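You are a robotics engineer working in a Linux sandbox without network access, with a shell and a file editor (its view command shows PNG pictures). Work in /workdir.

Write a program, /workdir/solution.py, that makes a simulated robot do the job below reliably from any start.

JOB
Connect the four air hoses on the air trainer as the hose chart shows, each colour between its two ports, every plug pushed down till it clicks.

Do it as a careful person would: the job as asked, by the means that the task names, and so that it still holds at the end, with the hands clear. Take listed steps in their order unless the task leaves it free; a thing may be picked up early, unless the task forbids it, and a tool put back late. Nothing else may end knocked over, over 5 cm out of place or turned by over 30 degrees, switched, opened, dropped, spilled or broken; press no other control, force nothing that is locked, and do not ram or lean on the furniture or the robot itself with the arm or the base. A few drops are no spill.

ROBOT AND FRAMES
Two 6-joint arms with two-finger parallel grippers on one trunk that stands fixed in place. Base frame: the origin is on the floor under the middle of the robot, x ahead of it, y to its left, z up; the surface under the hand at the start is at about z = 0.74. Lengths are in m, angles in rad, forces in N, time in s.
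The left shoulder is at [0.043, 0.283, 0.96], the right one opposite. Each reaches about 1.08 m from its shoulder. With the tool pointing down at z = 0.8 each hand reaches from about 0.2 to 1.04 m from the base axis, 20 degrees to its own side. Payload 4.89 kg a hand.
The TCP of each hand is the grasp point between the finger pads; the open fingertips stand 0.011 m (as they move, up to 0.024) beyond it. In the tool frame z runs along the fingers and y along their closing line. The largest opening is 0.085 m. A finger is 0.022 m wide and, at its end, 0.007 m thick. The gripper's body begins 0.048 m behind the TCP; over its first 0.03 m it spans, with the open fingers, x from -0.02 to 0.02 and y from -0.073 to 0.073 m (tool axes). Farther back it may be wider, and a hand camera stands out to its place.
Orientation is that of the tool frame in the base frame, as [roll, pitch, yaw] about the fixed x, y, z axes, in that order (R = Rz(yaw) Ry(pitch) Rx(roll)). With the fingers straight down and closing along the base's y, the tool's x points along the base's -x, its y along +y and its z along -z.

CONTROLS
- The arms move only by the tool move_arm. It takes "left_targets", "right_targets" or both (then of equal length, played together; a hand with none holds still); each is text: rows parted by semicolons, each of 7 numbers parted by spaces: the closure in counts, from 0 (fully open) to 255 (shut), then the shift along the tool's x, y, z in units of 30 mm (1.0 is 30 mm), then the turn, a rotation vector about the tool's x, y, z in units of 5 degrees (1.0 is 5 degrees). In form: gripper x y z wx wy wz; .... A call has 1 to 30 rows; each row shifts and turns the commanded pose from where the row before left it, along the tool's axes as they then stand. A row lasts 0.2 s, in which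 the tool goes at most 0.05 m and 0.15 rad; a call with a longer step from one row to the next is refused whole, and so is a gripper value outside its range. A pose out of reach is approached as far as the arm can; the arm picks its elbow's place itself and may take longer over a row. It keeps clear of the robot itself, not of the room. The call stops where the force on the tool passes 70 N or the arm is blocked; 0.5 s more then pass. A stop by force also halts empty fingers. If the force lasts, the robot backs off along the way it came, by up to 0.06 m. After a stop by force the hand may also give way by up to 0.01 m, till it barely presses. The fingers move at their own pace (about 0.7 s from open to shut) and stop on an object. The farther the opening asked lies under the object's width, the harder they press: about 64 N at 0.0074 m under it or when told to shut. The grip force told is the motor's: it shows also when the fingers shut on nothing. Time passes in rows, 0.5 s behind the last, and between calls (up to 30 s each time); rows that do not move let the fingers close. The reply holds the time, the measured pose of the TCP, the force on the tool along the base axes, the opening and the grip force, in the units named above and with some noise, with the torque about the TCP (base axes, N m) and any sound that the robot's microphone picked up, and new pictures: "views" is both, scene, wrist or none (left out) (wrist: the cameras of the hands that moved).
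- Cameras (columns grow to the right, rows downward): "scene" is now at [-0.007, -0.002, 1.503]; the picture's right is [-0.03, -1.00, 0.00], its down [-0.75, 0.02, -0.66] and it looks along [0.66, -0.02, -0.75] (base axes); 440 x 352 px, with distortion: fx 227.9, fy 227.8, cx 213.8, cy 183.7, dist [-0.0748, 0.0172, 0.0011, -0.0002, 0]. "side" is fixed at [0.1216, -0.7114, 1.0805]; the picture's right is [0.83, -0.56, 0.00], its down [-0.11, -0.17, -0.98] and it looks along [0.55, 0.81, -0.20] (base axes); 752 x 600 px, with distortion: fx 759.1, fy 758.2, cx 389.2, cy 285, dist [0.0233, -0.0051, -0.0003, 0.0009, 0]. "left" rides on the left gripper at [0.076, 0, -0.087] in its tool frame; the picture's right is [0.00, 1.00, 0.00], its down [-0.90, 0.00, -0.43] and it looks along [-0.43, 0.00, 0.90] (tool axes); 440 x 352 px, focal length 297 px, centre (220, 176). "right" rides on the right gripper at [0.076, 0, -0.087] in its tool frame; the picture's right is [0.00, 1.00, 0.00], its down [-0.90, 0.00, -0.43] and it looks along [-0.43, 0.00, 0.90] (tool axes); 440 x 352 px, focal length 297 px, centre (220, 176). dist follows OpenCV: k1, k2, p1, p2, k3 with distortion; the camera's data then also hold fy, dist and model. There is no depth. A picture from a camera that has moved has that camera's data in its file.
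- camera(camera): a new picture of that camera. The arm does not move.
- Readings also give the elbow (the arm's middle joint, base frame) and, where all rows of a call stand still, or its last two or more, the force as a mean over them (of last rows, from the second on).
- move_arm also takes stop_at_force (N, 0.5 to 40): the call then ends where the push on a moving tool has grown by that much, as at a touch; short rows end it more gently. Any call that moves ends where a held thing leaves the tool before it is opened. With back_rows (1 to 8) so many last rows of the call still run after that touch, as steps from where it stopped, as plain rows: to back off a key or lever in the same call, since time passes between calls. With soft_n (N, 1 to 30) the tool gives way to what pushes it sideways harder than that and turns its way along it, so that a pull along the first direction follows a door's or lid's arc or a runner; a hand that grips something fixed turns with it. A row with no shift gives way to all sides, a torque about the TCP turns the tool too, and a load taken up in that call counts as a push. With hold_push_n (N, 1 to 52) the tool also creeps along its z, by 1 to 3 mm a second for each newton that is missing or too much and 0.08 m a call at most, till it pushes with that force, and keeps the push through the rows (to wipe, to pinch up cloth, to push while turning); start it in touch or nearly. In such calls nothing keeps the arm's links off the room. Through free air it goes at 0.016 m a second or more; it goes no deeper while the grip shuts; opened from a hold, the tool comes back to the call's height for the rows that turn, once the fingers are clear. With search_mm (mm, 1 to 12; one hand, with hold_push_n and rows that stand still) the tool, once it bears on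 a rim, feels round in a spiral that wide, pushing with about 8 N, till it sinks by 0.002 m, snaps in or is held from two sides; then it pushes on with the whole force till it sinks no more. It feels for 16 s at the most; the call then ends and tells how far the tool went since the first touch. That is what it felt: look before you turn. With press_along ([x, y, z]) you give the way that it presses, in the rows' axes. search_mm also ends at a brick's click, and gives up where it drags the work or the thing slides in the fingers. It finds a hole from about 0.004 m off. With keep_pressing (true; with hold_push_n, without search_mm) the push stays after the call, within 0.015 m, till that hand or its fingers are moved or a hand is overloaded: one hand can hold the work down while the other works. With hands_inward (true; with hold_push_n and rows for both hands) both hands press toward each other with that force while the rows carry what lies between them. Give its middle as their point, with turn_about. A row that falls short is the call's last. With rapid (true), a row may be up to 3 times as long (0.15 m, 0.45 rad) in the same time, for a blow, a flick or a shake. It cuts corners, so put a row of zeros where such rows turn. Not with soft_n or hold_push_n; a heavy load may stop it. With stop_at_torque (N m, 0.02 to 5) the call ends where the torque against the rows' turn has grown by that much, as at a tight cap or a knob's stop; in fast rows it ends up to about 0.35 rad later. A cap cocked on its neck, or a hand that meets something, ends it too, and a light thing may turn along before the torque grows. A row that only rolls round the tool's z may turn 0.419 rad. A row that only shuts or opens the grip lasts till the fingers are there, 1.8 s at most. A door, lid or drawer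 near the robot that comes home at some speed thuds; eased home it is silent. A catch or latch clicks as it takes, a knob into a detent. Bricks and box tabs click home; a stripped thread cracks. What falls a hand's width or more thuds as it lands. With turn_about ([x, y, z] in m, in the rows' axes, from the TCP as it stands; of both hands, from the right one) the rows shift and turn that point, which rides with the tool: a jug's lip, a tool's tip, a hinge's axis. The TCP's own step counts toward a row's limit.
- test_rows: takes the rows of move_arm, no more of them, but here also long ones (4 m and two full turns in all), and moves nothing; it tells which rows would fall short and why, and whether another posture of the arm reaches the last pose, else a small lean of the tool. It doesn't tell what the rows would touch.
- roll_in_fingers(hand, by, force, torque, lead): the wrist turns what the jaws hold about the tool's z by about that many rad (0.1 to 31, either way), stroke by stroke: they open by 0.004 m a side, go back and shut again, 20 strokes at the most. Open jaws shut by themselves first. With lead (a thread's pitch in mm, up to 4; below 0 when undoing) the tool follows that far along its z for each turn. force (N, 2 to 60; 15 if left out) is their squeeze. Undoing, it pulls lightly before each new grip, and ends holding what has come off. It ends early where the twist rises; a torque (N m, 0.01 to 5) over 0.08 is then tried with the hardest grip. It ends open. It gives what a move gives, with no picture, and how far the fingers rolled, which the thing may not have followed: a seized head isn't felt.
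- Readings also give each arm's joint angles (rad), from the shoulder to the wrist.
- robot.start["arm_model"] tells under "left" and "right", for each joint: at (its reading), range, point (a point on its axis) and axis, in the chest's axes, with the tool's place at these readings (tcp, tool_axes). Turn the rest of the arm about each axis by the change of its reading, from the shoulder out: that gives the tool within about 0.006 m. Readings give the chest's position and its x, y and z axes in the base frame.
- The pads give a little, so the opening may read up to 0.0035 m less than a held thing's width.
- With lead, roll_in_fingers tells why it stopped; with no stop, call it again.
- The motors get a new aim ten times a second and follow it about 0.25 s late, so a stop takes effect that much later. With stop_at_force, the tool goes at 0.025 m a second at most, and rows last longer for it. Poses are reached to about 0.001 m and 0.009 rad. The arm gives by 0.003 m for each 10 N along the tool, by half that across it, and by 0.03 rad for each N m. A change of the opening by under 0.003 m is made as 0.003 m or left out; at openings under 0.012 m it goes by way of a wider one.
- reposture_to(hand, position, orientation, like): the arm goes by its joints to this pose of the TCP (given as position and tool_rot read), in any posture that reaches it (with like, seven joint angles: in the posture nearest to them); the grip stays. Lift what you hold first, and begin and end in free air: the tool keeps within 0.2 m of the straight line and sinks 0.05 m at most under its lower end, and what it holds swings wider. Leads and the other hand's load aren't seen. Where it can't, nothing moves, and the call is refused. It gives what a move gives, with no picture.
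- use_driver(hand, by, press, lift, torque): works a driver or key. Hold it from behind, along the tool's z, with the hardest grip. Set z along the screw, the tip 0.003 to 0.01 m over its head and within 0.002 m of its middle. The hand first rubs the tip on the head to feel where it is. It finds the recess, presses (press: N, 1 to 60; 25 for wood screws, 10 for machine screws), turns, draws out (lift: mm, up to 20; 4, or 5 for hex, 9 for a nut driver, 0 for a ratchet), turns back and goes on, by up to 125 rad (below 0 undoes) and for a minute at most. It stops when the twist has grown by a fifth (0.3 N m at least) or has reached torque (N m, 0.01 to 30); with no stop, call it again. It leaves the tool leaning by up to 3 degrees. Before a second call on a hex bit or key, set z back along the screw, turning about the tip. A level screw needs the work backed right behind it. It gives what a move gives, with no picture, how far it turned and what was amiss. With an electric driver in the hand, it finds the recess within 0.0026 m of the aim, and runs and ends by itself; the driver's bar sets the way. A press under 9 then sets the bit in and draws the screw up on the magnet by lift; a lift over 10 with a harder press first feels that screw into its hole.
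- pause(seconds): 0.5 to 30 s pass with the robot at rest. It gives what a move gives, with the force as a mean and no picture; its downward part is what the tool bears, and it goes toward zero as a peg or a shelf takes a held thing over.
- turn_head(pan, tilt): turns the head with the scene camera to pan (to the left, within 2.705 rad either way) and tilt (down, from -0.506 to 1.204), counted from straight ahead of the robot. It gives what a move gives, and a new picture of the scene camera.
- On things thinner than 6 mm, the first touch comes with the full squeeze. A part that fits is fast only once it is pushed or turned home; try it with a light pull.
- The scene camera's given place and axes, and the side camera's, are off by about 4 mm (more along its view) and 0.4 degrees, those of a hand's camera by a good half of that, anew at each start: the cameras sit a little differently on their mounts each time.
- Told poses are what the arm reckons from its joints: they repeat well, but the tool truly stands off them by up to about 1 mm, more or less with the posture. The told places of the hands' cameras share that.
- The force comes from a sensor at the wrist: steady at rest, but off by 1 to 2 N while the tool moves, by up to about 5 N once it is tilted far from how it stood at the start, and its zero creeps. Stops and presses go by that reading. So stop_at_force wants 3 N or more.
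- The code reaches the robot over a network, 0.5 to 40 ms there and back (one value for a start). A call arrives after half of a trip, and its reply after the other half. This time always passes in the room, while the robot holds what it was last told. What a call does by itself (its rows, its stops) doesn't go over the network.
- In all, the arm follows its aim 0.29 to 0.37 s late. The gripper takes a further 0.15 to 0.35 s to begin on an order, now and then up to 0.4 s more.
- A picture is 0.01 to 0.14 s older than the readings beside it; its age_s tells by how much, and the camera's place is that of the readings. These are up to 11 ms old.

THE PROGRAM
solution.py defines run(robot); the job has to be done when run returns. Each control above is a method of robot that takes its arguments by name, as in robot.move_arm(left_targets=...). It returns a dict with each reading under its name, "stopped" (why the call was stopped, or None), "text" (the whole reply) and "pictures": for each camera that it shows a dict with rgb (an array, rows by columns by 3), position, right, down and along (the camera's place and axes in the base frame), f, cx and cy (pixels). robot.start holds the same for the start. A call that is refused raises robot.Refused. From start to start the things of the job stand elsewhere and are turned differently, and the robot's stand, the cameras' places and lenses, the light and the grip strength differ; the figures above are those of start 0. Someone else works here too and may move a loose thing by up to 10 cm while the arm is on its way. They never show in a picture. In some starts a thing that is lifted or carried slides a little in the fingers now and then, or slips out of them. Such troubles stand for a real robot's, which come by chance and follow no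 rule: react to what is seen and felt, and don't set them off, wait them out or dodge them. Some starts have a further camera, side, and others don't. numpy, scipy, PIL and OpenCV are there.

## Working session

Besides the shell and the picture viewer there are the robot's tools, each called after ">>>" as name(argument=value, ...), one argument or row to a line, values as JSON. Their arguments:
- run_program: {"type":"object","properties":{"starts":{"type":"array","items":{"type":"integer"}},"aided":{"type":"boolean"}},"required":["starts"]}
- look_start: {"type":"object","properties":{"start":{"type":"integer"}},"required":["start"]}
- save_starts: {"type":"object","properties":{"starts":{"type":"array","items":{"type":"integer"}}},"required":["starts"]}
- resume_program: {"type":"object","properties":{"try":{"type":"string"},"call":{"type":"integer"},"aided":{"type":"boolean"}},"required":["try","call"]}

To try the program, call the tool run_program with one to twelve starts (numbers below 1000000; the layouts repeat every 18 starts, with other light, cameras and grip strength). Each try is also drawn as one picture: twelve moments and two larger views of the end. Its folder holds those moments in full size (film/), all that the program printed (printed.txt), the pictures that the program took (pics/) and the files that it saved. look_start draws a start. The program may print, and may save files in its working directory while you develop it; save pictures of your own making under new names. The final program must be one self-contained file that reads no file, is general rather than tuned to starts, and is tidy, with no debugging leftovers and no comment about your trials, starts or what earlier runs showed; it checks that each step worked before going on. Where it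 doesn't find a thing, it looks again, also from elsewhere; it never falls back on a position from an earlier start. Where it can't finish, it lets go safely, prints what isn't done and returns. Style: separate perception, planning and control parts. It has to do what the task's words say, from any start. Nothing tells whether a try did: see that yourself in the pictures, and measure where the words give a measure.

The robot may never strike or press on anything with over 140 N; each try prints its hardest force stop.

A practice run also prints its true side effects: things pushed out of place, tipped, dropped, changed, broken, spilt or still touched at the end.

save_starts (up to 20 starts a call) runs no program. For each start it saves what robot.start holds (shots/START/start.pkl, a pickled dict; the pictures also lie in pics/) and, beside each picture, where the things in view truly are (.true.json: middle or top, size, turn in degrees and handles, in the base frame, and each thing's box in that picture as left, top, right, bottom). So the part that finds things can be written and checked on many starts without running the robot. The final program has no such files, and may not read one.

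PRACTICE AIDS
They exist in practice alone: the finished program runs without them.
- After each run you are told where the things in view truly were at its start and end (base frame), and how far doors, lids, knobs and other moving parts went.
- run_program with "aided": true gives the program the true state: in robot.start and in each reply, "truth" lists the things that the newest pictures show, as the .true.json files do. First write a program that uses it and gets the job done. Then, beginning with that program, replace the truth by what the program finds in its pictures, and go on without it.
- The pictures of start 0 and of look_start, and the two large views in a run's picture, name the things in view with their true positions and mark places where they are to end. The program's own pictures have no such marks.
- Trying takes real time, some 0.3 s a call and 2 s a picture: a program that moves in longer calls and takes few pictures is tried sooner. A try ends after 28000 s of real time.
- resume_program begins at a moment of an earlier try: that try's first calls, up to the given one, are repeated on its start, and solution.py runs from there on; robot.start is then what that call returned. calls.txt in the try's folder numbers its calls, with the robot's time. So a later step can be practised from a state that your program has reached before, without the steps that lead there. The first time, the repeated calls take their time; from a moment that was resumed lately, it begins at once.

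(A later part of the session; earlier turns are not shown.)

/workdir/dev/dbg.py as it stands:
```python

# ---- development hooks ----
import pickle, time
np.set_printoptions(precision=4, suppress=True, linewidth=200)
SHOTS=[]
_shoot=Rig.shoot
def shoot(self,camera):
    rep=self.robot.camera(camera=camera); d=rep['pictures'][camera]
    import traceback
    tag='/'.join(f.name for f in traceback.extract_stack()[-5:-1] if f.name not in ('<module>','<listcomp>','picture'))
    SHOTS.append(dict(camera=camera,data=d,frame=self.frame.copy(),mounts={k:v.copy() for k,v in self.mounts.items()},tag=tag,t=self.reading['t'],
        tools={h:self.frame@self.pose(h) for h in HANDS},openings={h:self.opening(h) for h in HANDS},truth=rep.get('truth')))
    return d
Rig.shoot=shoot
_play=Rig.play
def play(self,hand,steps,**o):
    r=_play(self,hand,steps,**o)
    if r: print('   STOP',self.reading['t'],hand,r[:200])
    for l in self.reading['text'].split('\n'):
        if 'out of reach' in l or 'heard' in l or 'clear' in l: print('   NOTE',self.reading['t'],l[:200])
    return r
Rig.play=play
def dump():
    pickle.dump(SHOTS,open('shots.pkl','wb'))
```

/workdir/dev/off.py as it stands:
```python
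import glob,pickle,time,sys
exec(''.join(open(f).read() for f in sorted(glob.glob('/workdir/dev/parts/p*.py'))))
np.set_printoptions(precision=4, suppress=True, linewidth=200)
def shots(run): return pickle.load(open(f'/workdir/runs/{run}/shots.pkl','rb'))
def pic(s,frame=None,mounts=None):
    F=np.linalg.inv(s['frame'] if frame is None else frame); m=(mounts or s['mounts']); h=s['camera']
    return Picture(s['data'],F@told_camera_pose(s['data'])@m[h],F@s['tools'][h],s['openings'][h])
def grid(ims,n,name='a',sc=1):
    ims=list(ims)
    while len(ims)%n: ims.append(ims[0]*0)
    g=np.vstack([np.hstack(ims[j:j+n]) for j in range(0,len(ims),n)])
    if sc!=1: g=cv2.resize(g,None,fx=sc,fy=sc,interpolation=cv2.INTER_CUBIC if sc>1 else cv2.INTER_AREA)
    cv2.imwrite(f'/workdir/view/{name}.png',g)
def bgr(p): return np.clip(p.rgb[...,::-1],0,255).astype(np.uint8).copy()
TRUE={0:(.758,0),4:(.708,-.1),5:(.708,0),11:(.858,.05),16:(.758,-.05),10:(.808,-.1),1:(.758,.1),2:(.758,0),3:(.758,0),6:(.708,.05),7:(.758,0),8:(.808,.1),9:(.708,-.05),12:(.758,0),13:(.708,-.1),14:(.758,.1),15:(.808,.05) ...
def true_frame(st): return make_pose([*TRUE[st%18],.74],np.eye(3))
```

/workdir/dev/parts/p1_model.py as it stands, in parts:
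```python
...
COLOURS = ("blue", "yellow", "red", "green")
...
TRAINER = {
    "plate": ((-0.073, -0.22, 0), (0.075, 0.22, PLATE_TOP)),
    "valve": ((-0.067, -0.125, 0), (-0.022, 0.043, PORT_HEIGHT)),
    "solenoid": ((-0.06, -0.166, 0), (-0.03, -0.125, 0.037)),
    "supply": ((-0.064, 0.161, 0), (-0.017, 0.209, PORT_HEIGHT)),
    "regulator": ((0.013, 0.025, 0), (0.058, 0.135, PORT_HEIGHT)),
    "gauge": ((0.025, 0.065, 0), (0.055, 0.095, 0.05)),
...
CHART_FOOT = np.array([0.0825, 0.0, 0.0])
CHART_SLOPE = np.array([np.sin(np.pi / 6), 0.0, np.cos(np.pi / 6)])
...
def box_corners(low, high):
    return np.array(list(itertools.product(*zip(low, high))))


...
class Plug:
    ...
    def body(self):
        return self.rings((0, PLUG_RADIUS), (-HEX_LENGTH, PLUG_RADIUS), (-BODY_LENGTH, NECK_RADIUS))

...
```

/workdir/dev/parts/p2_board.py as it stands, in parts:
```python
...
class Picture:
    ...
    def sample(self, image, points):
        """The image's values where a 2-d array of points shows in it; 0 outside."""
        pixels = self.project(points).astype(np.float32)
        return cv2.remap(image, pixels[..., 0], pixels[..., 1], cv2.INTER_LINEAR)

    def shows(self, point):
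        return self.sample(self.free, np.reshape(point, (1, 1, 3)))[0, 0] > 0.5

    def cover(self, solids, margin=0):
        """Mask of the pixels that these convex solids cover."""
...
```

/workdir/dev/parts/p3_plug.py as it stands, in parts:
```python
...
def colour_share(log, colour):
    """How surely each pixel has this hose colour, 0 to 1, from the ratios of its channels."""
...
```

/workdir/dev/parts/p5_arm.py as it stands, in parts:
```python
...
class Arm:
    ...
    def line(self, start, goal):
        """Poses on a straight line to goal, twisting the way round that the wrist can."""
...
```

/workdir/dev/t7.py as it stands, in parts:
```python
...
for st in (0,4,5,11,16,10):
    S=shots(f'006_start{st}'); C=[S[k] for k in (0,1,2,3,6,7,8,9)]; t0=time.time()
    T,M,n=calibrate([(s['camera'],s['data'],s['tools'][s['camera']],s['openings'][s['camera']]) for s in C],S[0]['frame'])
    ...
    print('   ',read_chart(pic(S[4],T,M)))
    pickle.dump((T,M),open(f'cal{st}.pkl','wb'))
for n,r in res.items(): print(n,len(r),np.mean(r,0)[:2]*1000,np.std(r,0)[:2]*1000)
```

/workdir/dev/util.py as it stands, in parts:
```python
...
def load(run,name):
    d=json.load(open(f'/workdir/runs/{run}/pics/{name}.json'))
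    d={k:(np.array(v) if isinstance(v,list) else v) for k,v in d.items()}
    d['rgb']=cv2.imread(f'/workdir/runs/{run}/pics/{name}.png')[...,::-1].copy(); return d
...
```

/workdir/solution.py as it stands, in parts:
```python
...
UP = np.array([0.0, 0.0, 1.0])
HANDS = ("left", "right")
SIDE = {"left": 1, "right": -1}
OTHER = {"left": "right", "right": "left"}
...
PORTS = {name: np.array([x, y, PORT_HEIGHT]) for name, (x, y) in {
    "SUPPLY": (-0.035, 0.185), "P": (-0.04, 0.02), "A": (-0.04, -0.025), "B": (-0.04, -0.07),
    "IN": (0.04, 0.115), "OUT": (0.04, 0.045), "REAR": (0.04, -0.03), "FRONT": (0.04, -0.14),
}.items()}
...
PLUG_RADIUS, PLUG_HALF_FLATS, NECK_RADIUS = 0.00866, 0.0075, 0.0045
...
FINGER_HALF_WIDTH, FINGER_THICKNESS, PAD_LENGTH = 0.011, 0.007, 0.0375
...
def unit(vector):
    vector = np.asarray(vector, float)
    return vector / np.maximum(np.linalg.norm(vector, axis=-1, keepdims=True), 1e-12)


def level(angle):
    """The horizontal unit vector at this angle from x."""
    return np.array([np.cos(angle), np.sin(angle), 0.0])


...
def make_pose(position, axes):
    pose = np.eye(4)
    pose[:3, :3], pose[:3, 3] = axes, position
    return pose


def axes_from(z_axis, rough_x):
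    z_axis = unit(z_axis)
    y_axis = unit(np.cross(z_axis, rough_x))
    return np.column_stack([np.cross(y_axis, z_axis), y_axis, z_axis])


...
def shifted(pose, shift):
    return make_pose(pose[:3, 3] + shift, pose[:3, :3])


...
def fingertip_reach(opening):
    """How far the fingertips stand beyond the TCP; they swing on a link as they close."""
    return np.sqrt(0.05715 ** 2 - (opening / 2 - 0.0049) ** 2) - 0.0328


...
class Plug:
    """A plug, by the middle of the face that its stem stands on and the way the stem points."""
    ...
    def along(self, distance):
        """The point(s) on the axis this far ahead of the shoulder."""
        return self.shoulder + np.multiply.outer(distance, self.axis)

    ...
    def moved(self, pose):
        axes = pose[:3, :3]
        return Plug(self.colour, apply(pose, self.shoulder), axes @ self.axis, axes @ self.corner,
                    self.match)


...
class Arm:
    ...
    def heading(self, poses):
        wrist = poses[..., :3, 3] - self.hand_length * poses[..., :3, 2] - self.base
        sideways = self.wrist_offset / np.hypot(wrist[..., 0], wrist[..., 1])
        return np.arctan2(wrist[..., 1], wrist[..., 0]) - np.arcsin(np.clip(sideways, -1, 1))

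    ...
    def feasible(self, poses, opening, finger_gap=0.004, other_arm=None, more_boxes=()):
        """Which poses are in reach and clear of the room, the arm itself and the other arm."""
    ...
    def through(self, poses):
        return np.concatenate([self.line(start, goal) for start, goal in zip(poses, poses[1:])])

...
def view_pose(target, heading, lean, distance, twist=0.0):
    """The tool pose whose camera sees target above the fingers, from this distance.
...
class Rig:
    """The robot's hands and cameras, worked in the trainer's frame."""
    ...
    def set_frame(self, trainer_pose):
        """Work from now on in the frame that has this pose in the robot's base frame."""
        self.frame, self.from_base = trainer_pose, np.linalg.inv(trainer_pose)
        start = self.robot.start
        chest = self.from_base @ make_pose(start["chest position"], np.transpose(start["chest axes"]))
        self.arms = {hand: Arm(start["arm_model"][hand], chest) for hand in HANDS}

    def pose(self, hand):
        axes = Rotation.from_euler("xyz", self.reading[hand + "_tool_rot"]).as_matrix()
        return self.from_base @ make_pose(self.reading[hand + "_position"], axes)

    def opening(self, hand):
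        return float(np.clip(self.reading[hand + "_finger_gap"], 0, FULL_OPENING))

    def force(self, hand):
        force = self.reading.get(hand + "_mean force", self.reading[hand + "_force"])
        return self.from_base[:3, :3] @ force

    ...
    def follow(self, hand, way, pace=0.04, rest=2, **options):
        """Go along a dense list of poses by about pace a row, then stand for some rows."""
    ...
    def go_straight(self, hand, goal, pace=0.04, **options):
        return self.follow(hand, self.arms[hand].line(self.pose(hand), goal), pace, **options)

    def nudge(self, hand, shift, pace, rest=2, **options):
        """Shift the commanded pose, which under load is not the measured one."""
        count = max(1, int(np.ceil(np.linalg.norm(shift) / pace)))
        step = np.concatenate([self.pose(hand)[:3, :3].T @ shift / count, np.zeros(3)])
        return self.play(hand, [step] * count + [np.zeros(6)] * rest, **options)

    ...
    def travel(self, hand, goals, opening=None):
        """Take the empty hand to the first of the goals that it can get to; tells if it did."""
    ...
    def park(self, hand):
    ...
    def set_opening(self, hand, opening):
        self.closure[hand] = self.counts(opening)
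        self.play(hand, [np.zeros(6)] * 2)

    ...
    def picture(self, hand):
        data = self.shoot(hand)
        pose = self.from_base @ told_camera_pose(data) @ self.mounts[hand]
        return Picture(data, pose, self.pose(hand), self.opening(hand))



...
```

View /workdir/view/a.png

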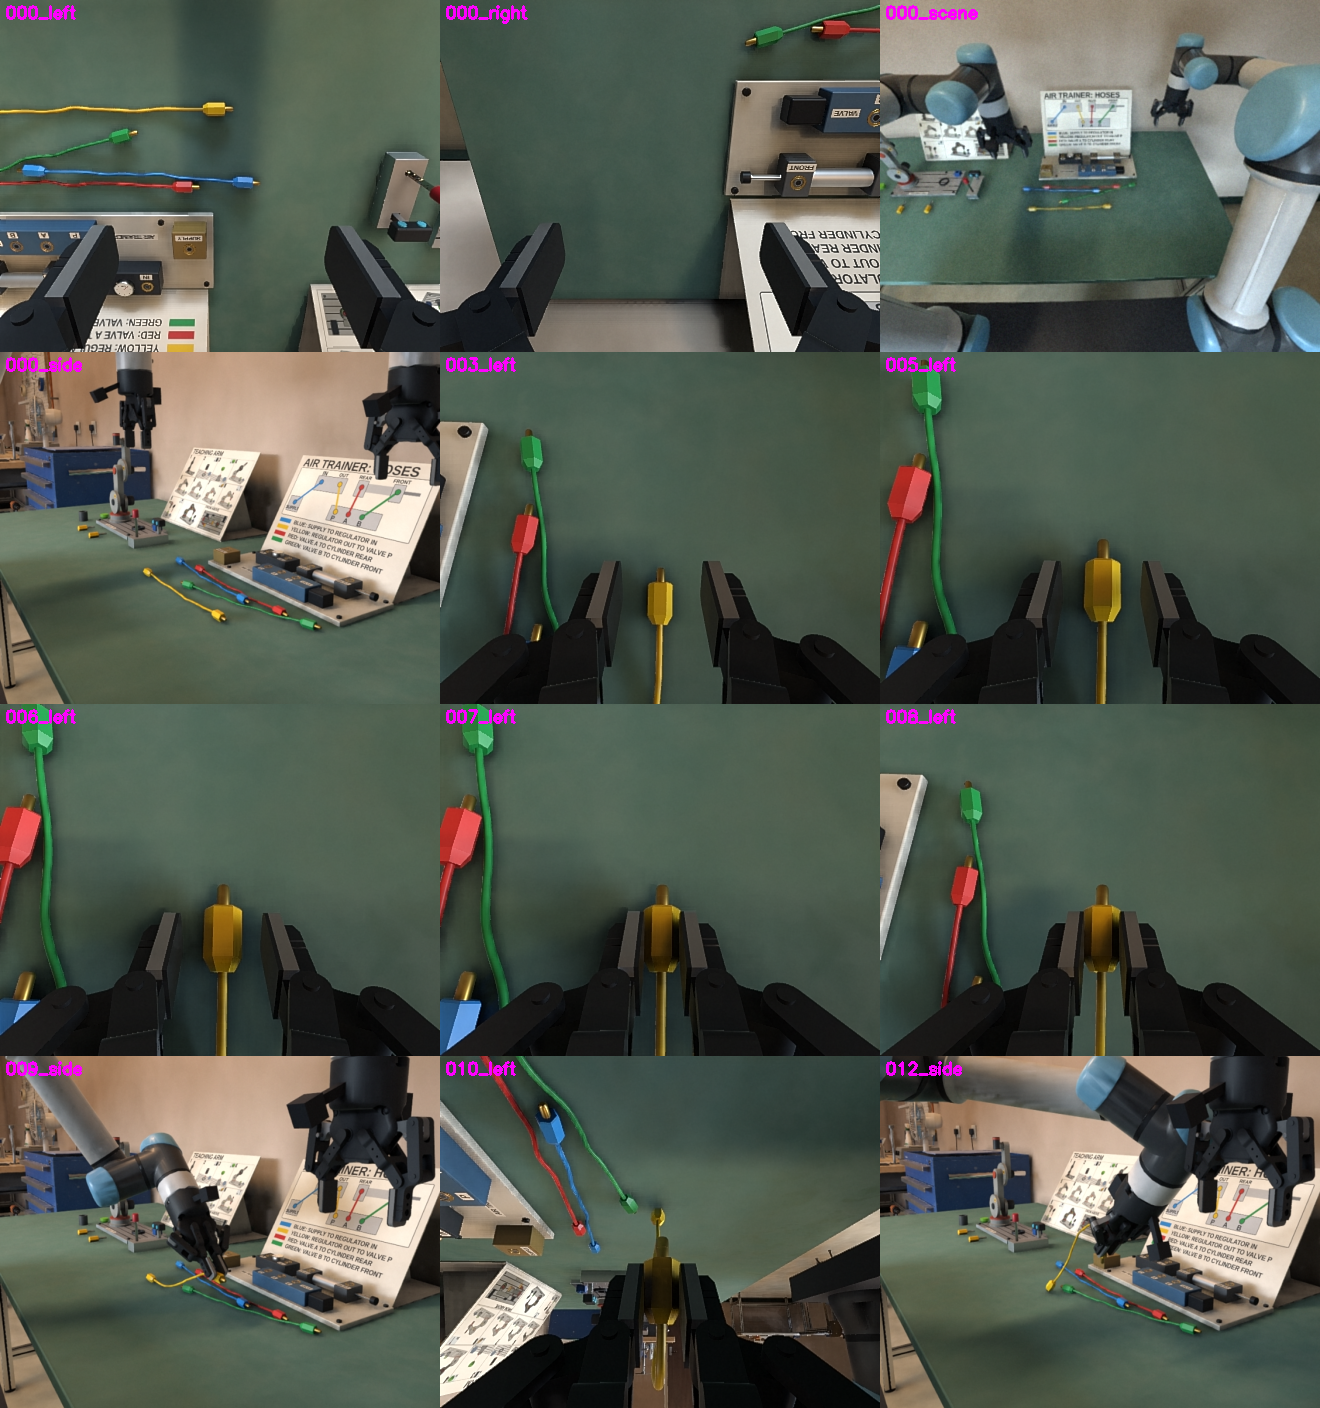

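```bash
cd /workdir/dev && cat > parts/p6_plan.py <<'E'
# ---- grips ----

def grip_pose(plug, towards_hand, lean, depth, setback=0.0028):
    """The tool pose that holds the plug, with the fingers at lean to its axis.

    The fingertips' corners reach past the axis by depth and stay behind the shoulder by setback.
    """
    out = axes_from(plug.axis, towards_hand)[:, 0]
    tip, sin, cos = fingertip_reach(2 * PLUG_RADIUS), np.sin(lean), np.cos(lean)
    position = (plug.along(-(tip * cos + FINGER_HALF_WIDTH * sin + setback))
                + (tip * sin + FINGER_HALF_WIDTH * cos - depth) * out)
    return make_pose(position, axes_from(cos * plug.axis - sin * out, sin * plug.axis + cos * out))


def upright_pose(held, shoulder, heading):
    """The tool pose that has the held plug pointing down, the fingers pointing along heading."""
    axes = axes_from(-UP, level(heading)) @ axes_from(held.axis, [0, 0, 1]).T
    return make_pose(shoulder - axes @ held.shoulder, axes)


E
cat > e6.py <<'E'
def true_plugs(rig,truth,colour):
    ends=[np.array(c) for t in truth if t['name']==colour+' air hose' for c in t['corners']]
    out=[]
    for t in truth:
        if t['name']==colour+' hose plug':
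            c=np.array(t['centre']); e=min(ends,key=lambda e:abs(np.linalg.norm(e-c)-0.0185)) if ends else c+[0,0,1]
            a=unit(c-e); out.append(Plug(colour,c+0.0085*a,a).moved(rig.from_base))
    return out
def look(rig):
    rig.shoot('side'); return SHOTS[-1]['truth']
def push(rig,h):
    rig.nudge(h,np.zeros(3),0.01,rest=3); F0=rig.force(h); z0=rig.pose(h)[2,3]; rig.sounds=''; cmd=0
    rig.nudge(h,-0.006*UP,0.003)
    for i in range(20):
        rig.nudge(h,-0.003*UP,0.002); cmd+=0.003; F=rig.force(h)-F0
        if 'snap' in rig.sounds or F[2]>52: break
    print('  push depth',round((z0-rig.pose(h)[2,3])*1000-6,1),'F',F.round(1),rig.sounds)
    rig.nudge(h,UP*max(0,F[2])/1600,0.004)
    return 'snap' in rig.sounds
def one(rig,colour,port,first,pick,hand,land=None,side=1):
    truth=look(rig); ps=true_plugs(rig,truth,colour)
    ps=[p for p in ps if p.shoulder[2]<0.03]; p=max(ps,key=lambda p:pick*p.shoulder[1])
    print(colour,port,'plug',p.shoulder,p.axis,rig.reading['t'])
    p=Plug(colour,np.array([*p.shoulder[:2],0.0075]),unit(p.axis*[1,1,0]))
    for h in (hand,OTHER[hand]):
        g=grip_pose(p,UP,np.radians(45),0.006)
        if rig.arms[h].feasible([g],0.028,finger_gap=0)[0] and rig.travel(h,[shifted(g,0.06*UP)],0.028): break
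    else: print('unreachable'); return
    rig.picture(h)
    rig.go_straight(h,g,0.015); rig.picture(h); rig.set_opening(h,0); print('  ',h,'gap',rig.opening(h)); rig.picture(h)
    held=p.moved(np.linalg.inv(g)); P=PORTS[port]; arm=rig.arms[h]
    hd=np.radians(-20*SIDE[h]) if first else np.radians(-25*side)
    hover=upright_pose(held,P+(0.011+0.006)*UP,hd)
    if first:
        L=np.array([*land,0]); top=upright_pose(held,L+0.30*UP-0.03*level(hd),hd)
        way=arm.through([g,shifted(g,0.1*UP),shifted(g,0.28*UP)]); rig.follow(h,way,0.03); look(rig)
        rig.go_straight(h,top,0.03); look(rig); rig.nudge(h,np.zeros(3),0.01,rest=5); look(rig)
        d=unit((P-L)*[1,1,0])
        rig.follow(h,arm.through([top,shifted(top,-0.06*UP),shifted(top,-0.11*UP+0.06*d)]),0.015); look(rig)
        rig.follow(h,arm.through([rig.pose(h),shifted(hover,0.06*UP),hover]),0.02)
    else:
        mid=upright_pose(held,P+[-0.06,0.10*side,0.11],hd)
        way=arm.through([g,shifted(g,0.10*UP),mid]); rig.follow(h,way,0.03); look(rig)
        rig.follow(h,arm.through([mid,shifted(hover,[0,0.05*side,0.06]),shifted(hover,0.04*UP),hover]),0.02)
    rig.picture(h); 
    o=OTHER[h]
    ok=rig.travel(o,[view_pose(P+0.025*UP,hd+SIDE[h]*np.radians(a),np.radians(l),d) for d in (0.2,0.25) for a in (90,75,60,105) for l in (60,50)])
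    print('  other',ok)
    if ok: rig.picture(o)
    for q in true_plugs(rig,look(rig),colour): 
        if np.linalg.norm(q.shoulder-P)<0.04: print('  off',((q.shoulder-P)*1000).round(1),q.axis)
    push(rig,h)
    if ok: rig.picture(o)
    rig.set_opening(h,0.026); rig.go_straight(h,shifted(rig.pose(h),-0.07*rig.pose(h)[:3,2]),0.02); rig.picture(h)
    if ok: rig.picture(o)
    rig.park(h); rig.park(o)
def run(robot):
    rig=Rig(robot); t0=time.time()
    try:
        rig.set_frame(make_pose([0.758,0,0.74],np.eye(3)))
        for h in HANDS: rig.park(h)
        one(rig,'blue','SUPPLY',True,1,'left',(-0.17,0.32))
        one(rig,'blue','IN',False,1,'left',side=1)
        one(rig,'yellow','P',True,1,'left',(-0.19,0.15))
        one(rig,'yellow','OUT',False,1,'left',side=1)
        look(rig)
        rig.travel('left',[view_pose(np.array([-0.05,0.1,0]),0,np.radians(l),0.35) for l in (15,22,30)],0.085); rig.picture('left')
    finally:
        dump(); print('real',time.time()-t0)
E
cat parts/p*.py dbg.py e6.py > ../solution.py
```

```text
(no output)
```

>>> run_program(
  starts=[0],
  aided=true,
)

```text
start 0: the program ran to its end; ended at 240 s after 153 calls; force stops 0; side effects: none; picture: runs/007_start0/film.png
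truly, at the start (base frame, m): blue air hose middle [0.619, 0.115, 0.743]; blue hose plug middle [0.628, 0.268, 0.747], turned -28.0 degrees; blue hose plug middle [0.61, -0.038, 0.747], turned -161.0 degrees; yellow air hose middle [0.525, 0.074, 0.743]; yellow hose plug middle [0.522, 0.228, 0.747], turned 76.0 degrees; yellow hose plug middle [0.527, -0.08, 0.747], turned 103.0 degrees; red air hose middle [0.633, 0.027, 0.743]; red hose plug middle [0.636, 0.181, 0.747], turned 95.0 degrees; red hose plug middle [0.631, -0.126, 0.747], turned 76.0 degrees; green air hose middle [0.599, -0.048, 0.743]; green hose plug middle [0.558, 0.1, 0.747], turned -18.0 degrees; green hose plug middle [0.639, -0.196, 0.747], turned -123.0 degrees; teach pointer middle [0.602, 0.484, 0.797], turned -90.0 degrees; mast camera middle [0.672, 0.485, 0.779], turned 0.0 degrees; tool holder middle [0.638, 0.485, 0.754], turned -90.0 degrees; hose chart middle [0.937, 0.0, 0.873], turned -90.0 degrees
truly, at the end (base frame, m): blue air hose middle [0.837, 0.121, 0.809]; blue hose plug middle [0.811, 0.185, 0.761], turned -31.0 degrees; blue hose plug middle [0.798, 0.115, 0.789], turned -145.0 degrees; yellow air hose middle [0.753, 0.037, 0.801]; yellow hose plug middle [0.718, 0.02, 0.789], turned -20.0 degrees; yellow hose plug middle [0.835, 0.067, 0.76], turned 147.0 degrees; red air hose middle [0.633, 0.027, 0.743]; red hose plug middle [0.635, 0.181, 0.747], turned 142.0 degrees; red hose plug middle [0.631, -0.126, 0.747], turned 75.0 degrees; green air hose middle [0.599, -0.048, 0.743]; green hose plug middle [0.558, 0.1, 0.747], turned -18.0 degrees; green hose plug middle [0.639, -0.196, 0.747], turned -123.0 degrees; hose chart middle [0.937, 0.0, 0.873], turned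 -90.0 degrees; mast camera middle [0.672, 0.485, 0.779], turned 0.0 degrees; teach pointer middle [0.602, 0.484, 0.797], turned -90.0 degrees
blue SUPPLY plug [-0.1295  0.2765  0.007 ] [0.0555 0.9985 0.    ] 5.4
   left gap 0.0166
  other True
  off [-1.6  5.1 20.3] [-0.4232  0.7218 -0.5476]
  push depth 1.5 F [-5.4 -1.3 57.3] 
blue IN plug [-0.1384  0.2834  0.007 ] [-0.1644  0.9864  0.    ] 68.4
   left gap 0.0166
  other True
  off [ 1.   0.  18.5] [ 0.  0. -1.]
   NOTE 105.7 heard: snap
  push depth 12.4 F [-7.   0.4 29.6] snap
yellow P plug [-0.236   0.2365  0.007 ] [0. 1. 0.] 120.4
   left gap 0.0166
  other True
  off [-3.8  4.3 19.2] [-0.3257  0.5011 -0.8018]
   NOTE 169.2 heard: snap
  push depth 12.5 F [-1.1  2.  37.6] snap
yellow OUT plug [-0.1574  0.1152  0.007 ] [-0.2822  0.9594  0.    ] 183.6
   left gap 0.0166
  other True
  off [ 1.7  0.  16.5] [-0.0303  0.     -0.9995]
  push depth 0.5 F [-6.5  2.4 53.1] 
real 214.9184787273407
```

```bash
cd /workdir/dev && python3 - <<'E'
from off import *
S=shots('007_start0')
for i,s in enumerate(S): print(i,s['camera'][0],s['t'],end=' | ')
ims=[]
for i,s in enumerate(S):
    if s['camera']=='side':
        im=np.ascontiguousarray(s['data']['rgb'][60:500,120:670,::-1]); cv2.putText(im,str(i),(5,30),0,1,(255,0,255),2); ims.append(im)
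grid(ims[:20],4,'a',0.7)
E
```

```text
0 s 5.4 | 1 l 9.5 | 2 l 11.4 | 3 l 13.2 | 4 s 16.7 | 5 s 21.2 | 6 s 23.1 | 7 s 27.3 | 8 l 31.4 | 9 r 35.9 | 10 s 35.9 | 11 r 56.5 | 12 l 60.1 | 13 r 60.1 | 14 s 68.4 | 15 l 72.4 | 16 l 75.1 | 17 l 76.8 | 18 s 81.5 | 19 l 85.0 | 20 r 89.4 | 21 s 89.4 | 22 r 107.7 | 23 l 112.2 | 24 r 112.2 | 25 s 120.4 | 26 l 124.6 | 27 l 126.5 | 28 l 128.2 | 29 s 131.8 | 30 s 135.7 | 31 s 137.6 | 32 s 141.9 | 33 l 146.1 | 34 r 150.0 | 35 s 150.0 | 36 r 171.5 | 37 l 175.5 | 38 r 175.5 | 39 s 183.6 | 40 l 187.9 | 41 l 189.8 | 42 l 191.3 | 43 s 195.9 | 44 l 199.2 | 45 r 203.3 | 46 s 203.3 | 47 r 224.0 | 48 l 227.6 | 49 r 227.6 | 50 s 235.8 | 51 l 239.6 | 
```

View /workdir/view/a.png

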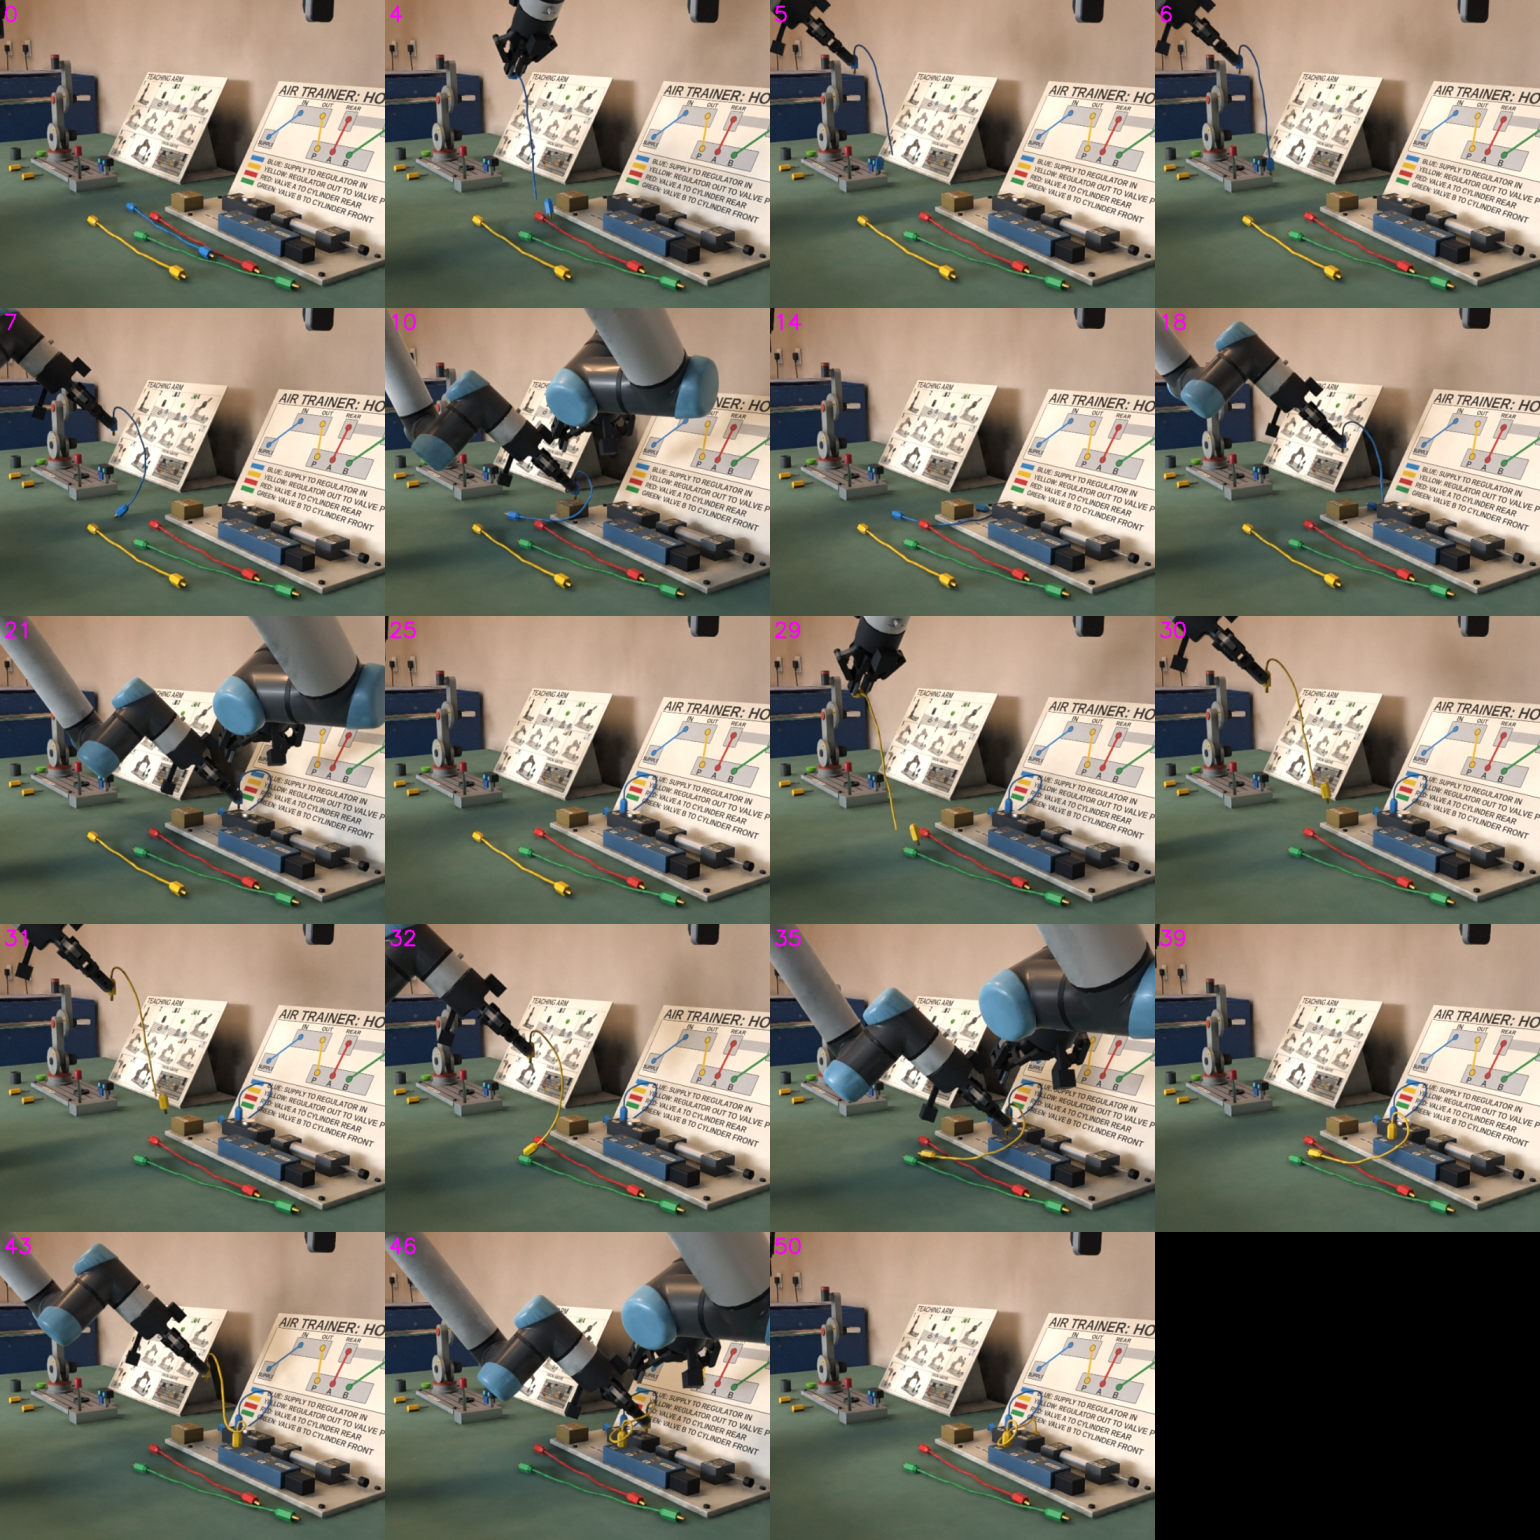

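```bash
cd /workdir/dev && python3 - <<'E'
from off import *
S=shots('007_start0')
ims=[]
for i in (8,9,11,19,20,22,33,34,36,44,45,47,38,49,51):
    s=S[i]; im=np.ascontiguousarray(s['data']['rgb'][...,::-1]); cv2.putText(im,str(i),(5,30),0,1,(255,0,255),2); ims.append(im)
grid(ims,3,'a',1.0)
E
```

```text
(no output)
```

View /workdir/view/a.png

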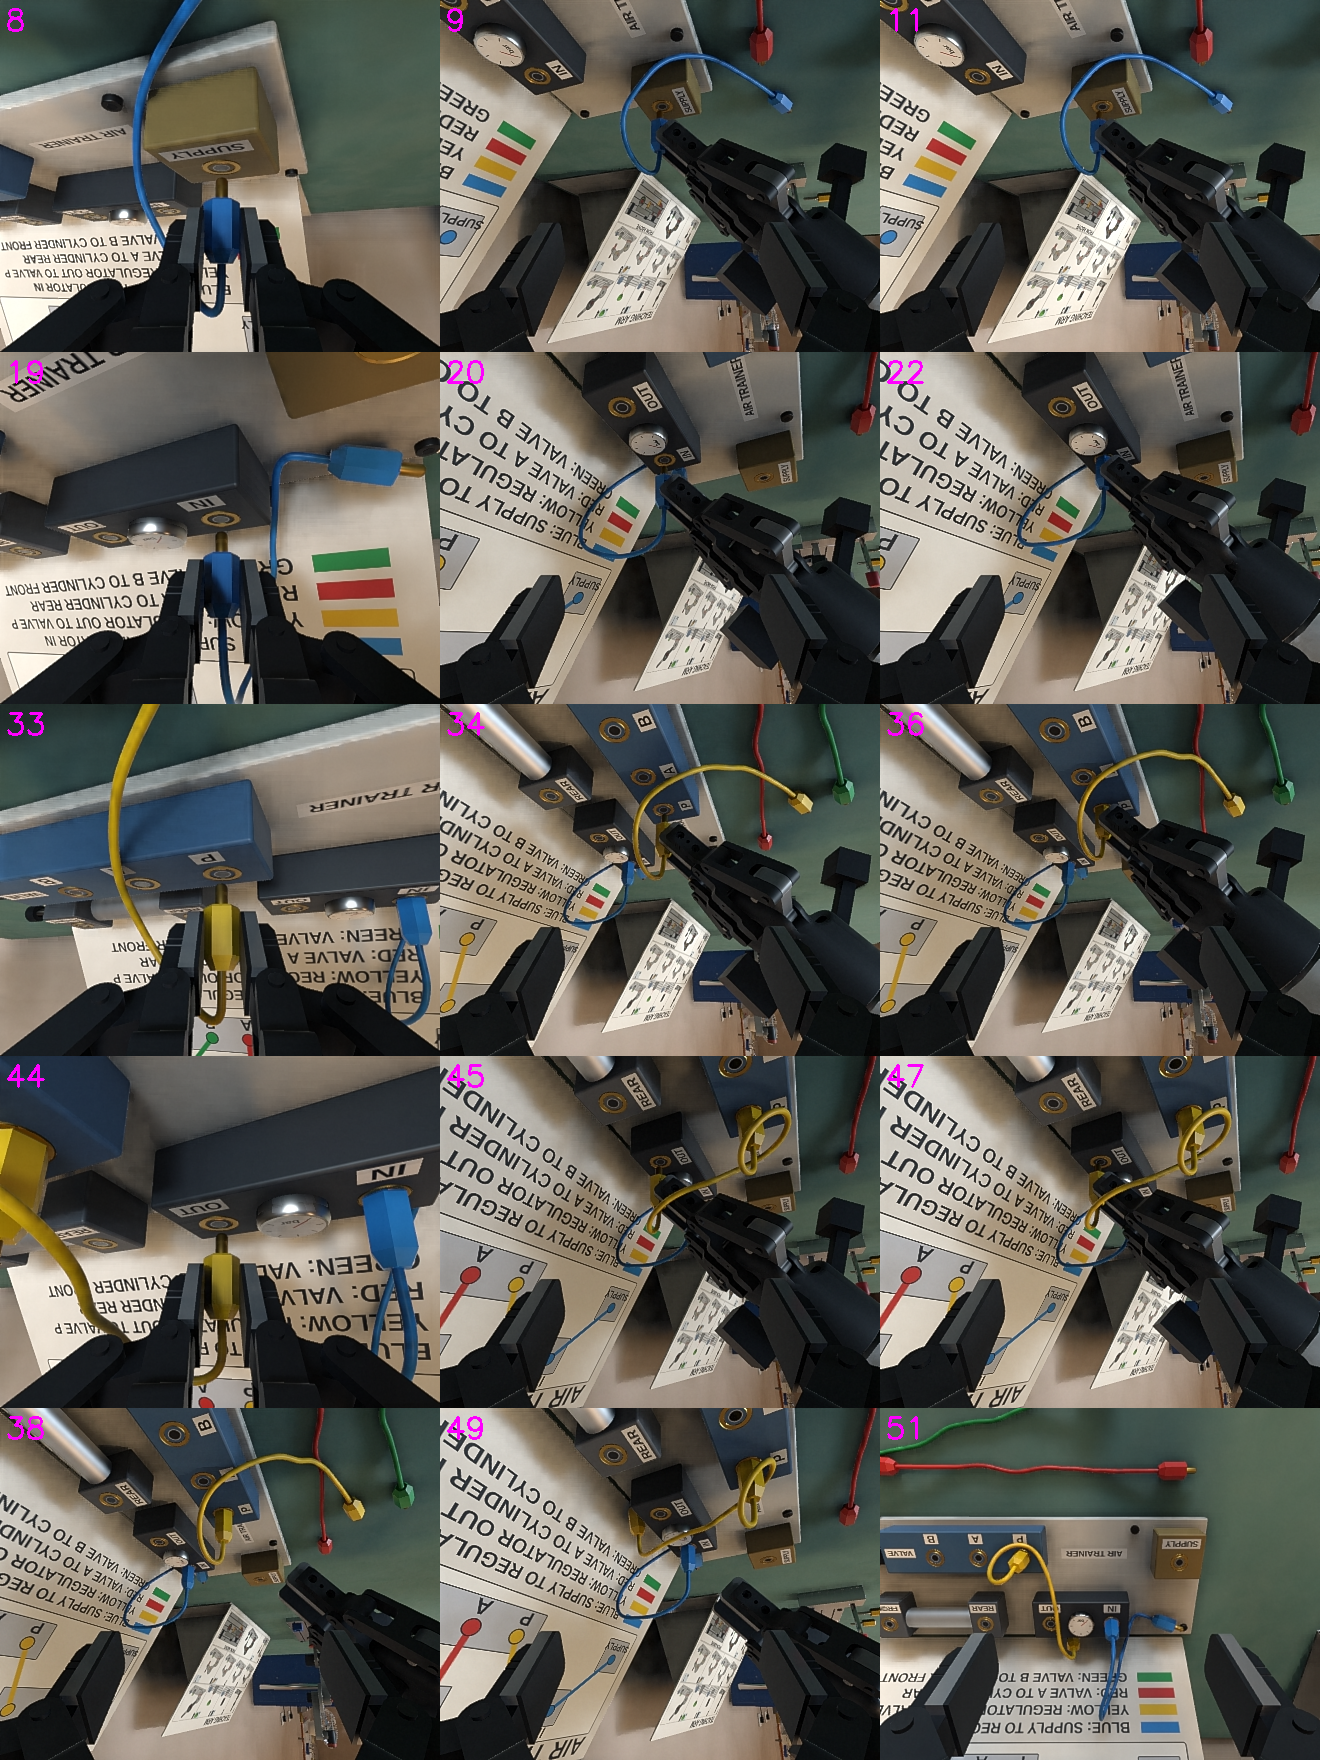

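```bash
cd /workdir/dev && cat >> off.py <<'E'
def true_plugs(truth,F):
    out=[]
    for colour in COLOURS:
        ends=[np.array(c) for t in truth if t['name']==colour+' air hose' for c in t['corners']]
        for t in truth:
            if t['name']==colour+' hose plug' and ends:
                c=np.array(t['centre']); e=min(ends,key=lambda e:abs(np.linalg.norm(e-c)-0.0185))
                a=unit(c-e); out.append(Plug(colour,c+0.0085*a,a).moved(np.linalg.inv(F)))
    return out
E
cat > t8.py <<'E'
from off import *
W=600
def px(c): return (int((c[0]+1.5)/3.5*W), int((1.2-c[1])/3.7*W))
cols={'blue':(255,80,0),'yellow':(0,200,220),'red':(0,0,255),'green':(0,180,0),'valve':(255,0,255),'supply':(0,80,140),'table':(120,120,120),'black':(0,0,0)}
pan=[]
for st in (0,4,5,10,11,16):
    S=shots(f'006_start{st}'); T,M=pickle.load(open(f'cal{st}.pkl','rb'))
    im=np.full((W,W,3),255,np.uint8)
    for v in (-1,-.5,0,.5,1): 
        cv2.line(im,px((v,-2.5)),px((v,1.2)),(220,220,220)); cv2.line(im,px((-1.5,v)),px((2,v)),(220,220,220))
    for s in S:
        p=pic(s,T,M); ch=np.dstack([p.log[...,0]-p.log[...,1],p.log[...,2]-p.log[...,1]])
        def add(m,name,n=150):
            c=ch[m&(p.free>0)]
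            for q in c[np.random.permutation(len(c))[:n]]: cv2.circle(im,px(q),1,cols[name],-1)
        er=lambda m,k: cv2.erode(m.astype(np.uint8),np.ones((k,k),np.uint8))>0
        add(er(p.cover([box_corners(*TRAINER['valve'])]),9),'valve',300)
        add(er(p.cover([box_corners(*TRAINER['supply'])]),9),'supply')
        add(er(p.cover([box_corners(*TRAINER['regulator'])]),9),'black',50)
        add(p.cover([box_corners((-0.5,-0.3,0),(-0.1,0.3,0))]),'table',200)
        for q in true_plugs(s['truth'],true_frame(st)):
            if p.shows(q.middle) and (q.middle-p.position)@p.pose[:3,2]>0.05: add(er(p.cover([q.body()]),5),q.colour,60)
    cv2.putText(im,str(st),(10,30),0,1,(0,0,0),2); pan.append(im)
grid(pan,3,'a',0.85)
E
python3 t8.py
```

```text
(no output)
```

View /workdir/view/a.png

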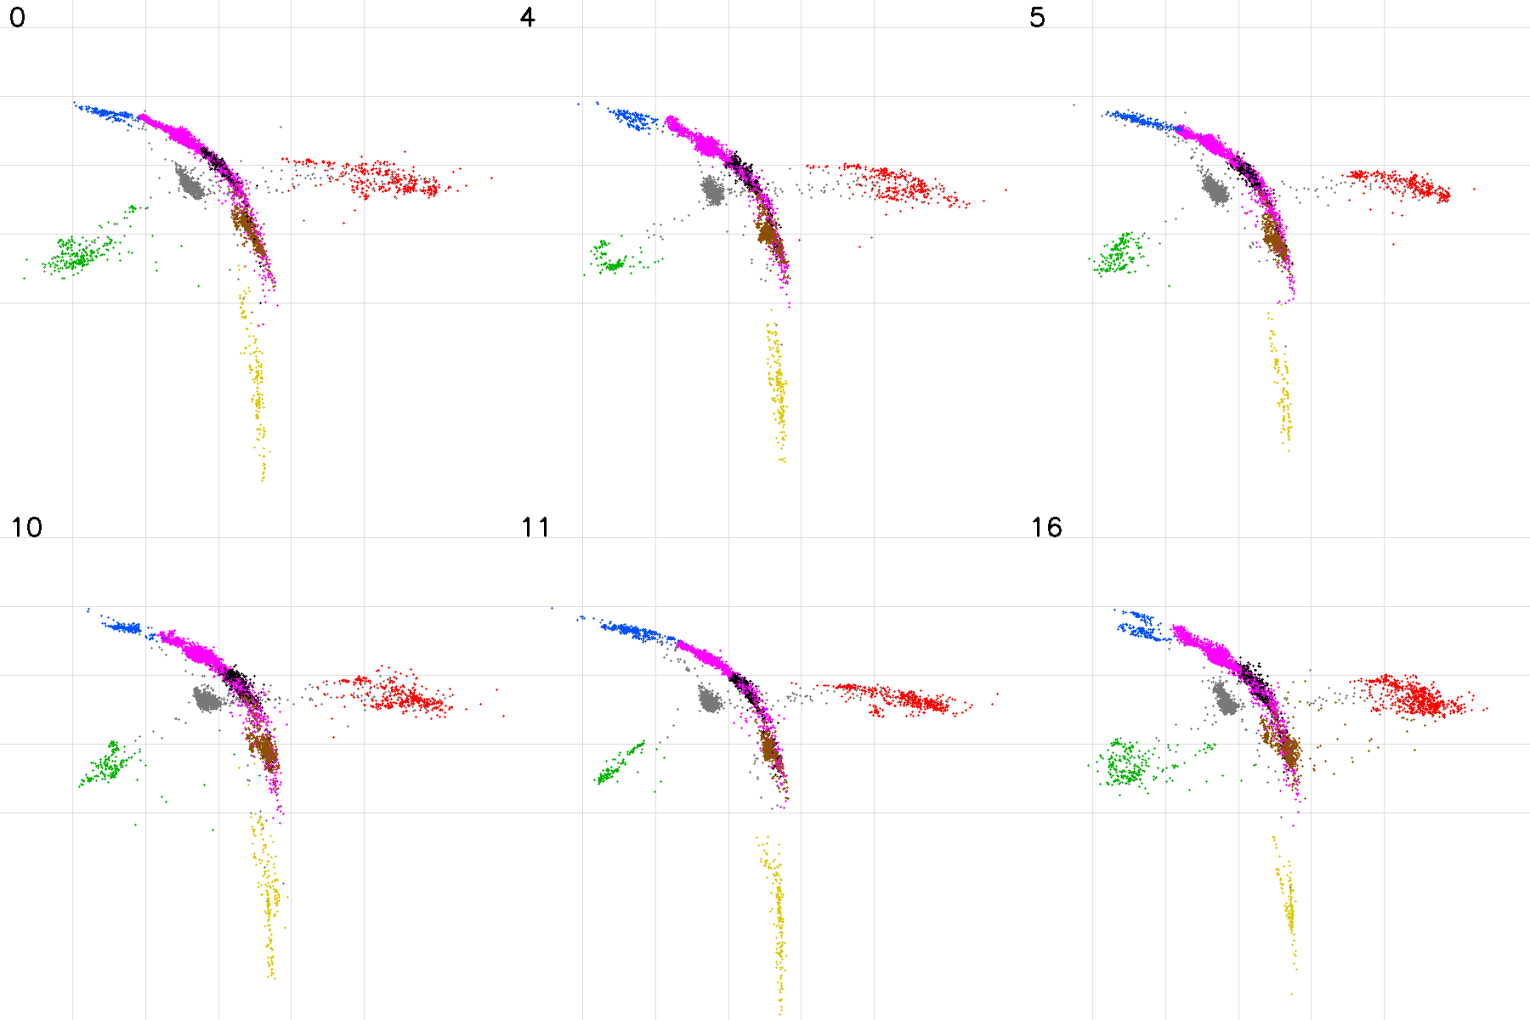

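```bash
cd /workdir/dev && python3 - <<'E'
from off import *
st=0;S=shots(f'006_start{st}'); T,M=pickle.load(open(f'cal{st}.pkl','rb'))
p=pic(S[4],T,M)
ss=np.arange(0.32,0,-0.001); ys=np.arange(0.22,-0.22,-0.001)
g=CHART_FOOT+ss[:,None,None]*CHART_SLOPE+ys[None,:,None]*np.array([0,1,0])
im=p.sample(p.rgb,g)
for c in COLOURS:
    m=(p.sample(colour_share(p.log,c),g)>0.5).astype(np.uint8)
    n,l,stt,_=cv2.connectedComponentsWithStats(m)
    print(c,[(round(ys[a[0]],3),round(ys[a[0]+a[2]-1],3),round(ss[a[1]],3),round(ss[a[1]+a[3]-1],3)) for a in stt[1:] if a[4]>30])
E
```

```text
blue [(np.float64(0.171), np.float64(0.097), np.float64(0.24), np.float64(0.162)), (np.float64(0.191), np.float64(0.15), np.float64(0.117), np.float64(0.108))]
yellow [(np.float64(0.045), np.float64(0.037), np.float64(0.238), np.float64(0.227)), (np.float64(0.038), np.float64(0.022), np.float64(0.225), np.float64(0.173)), (np.float64(0.022), np.float64(0.015), np.float64(0.166), np.float64(0.159)), (np.float64(0.19), np.float64(0.151), np.float64(0.098), np.float64(0.09))]
red [(np.float64(-0.016), np.float64(-0.031), np.float64(0.24), np.float64(0.157)), (np.float64(0.191), np.float64(0.15), np.float64(0.08), np.float64(0.07))]
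green [(np.float64(-0.056), np.float64(-0.129), np.float64(0.239), np.float64(0.157))]
```

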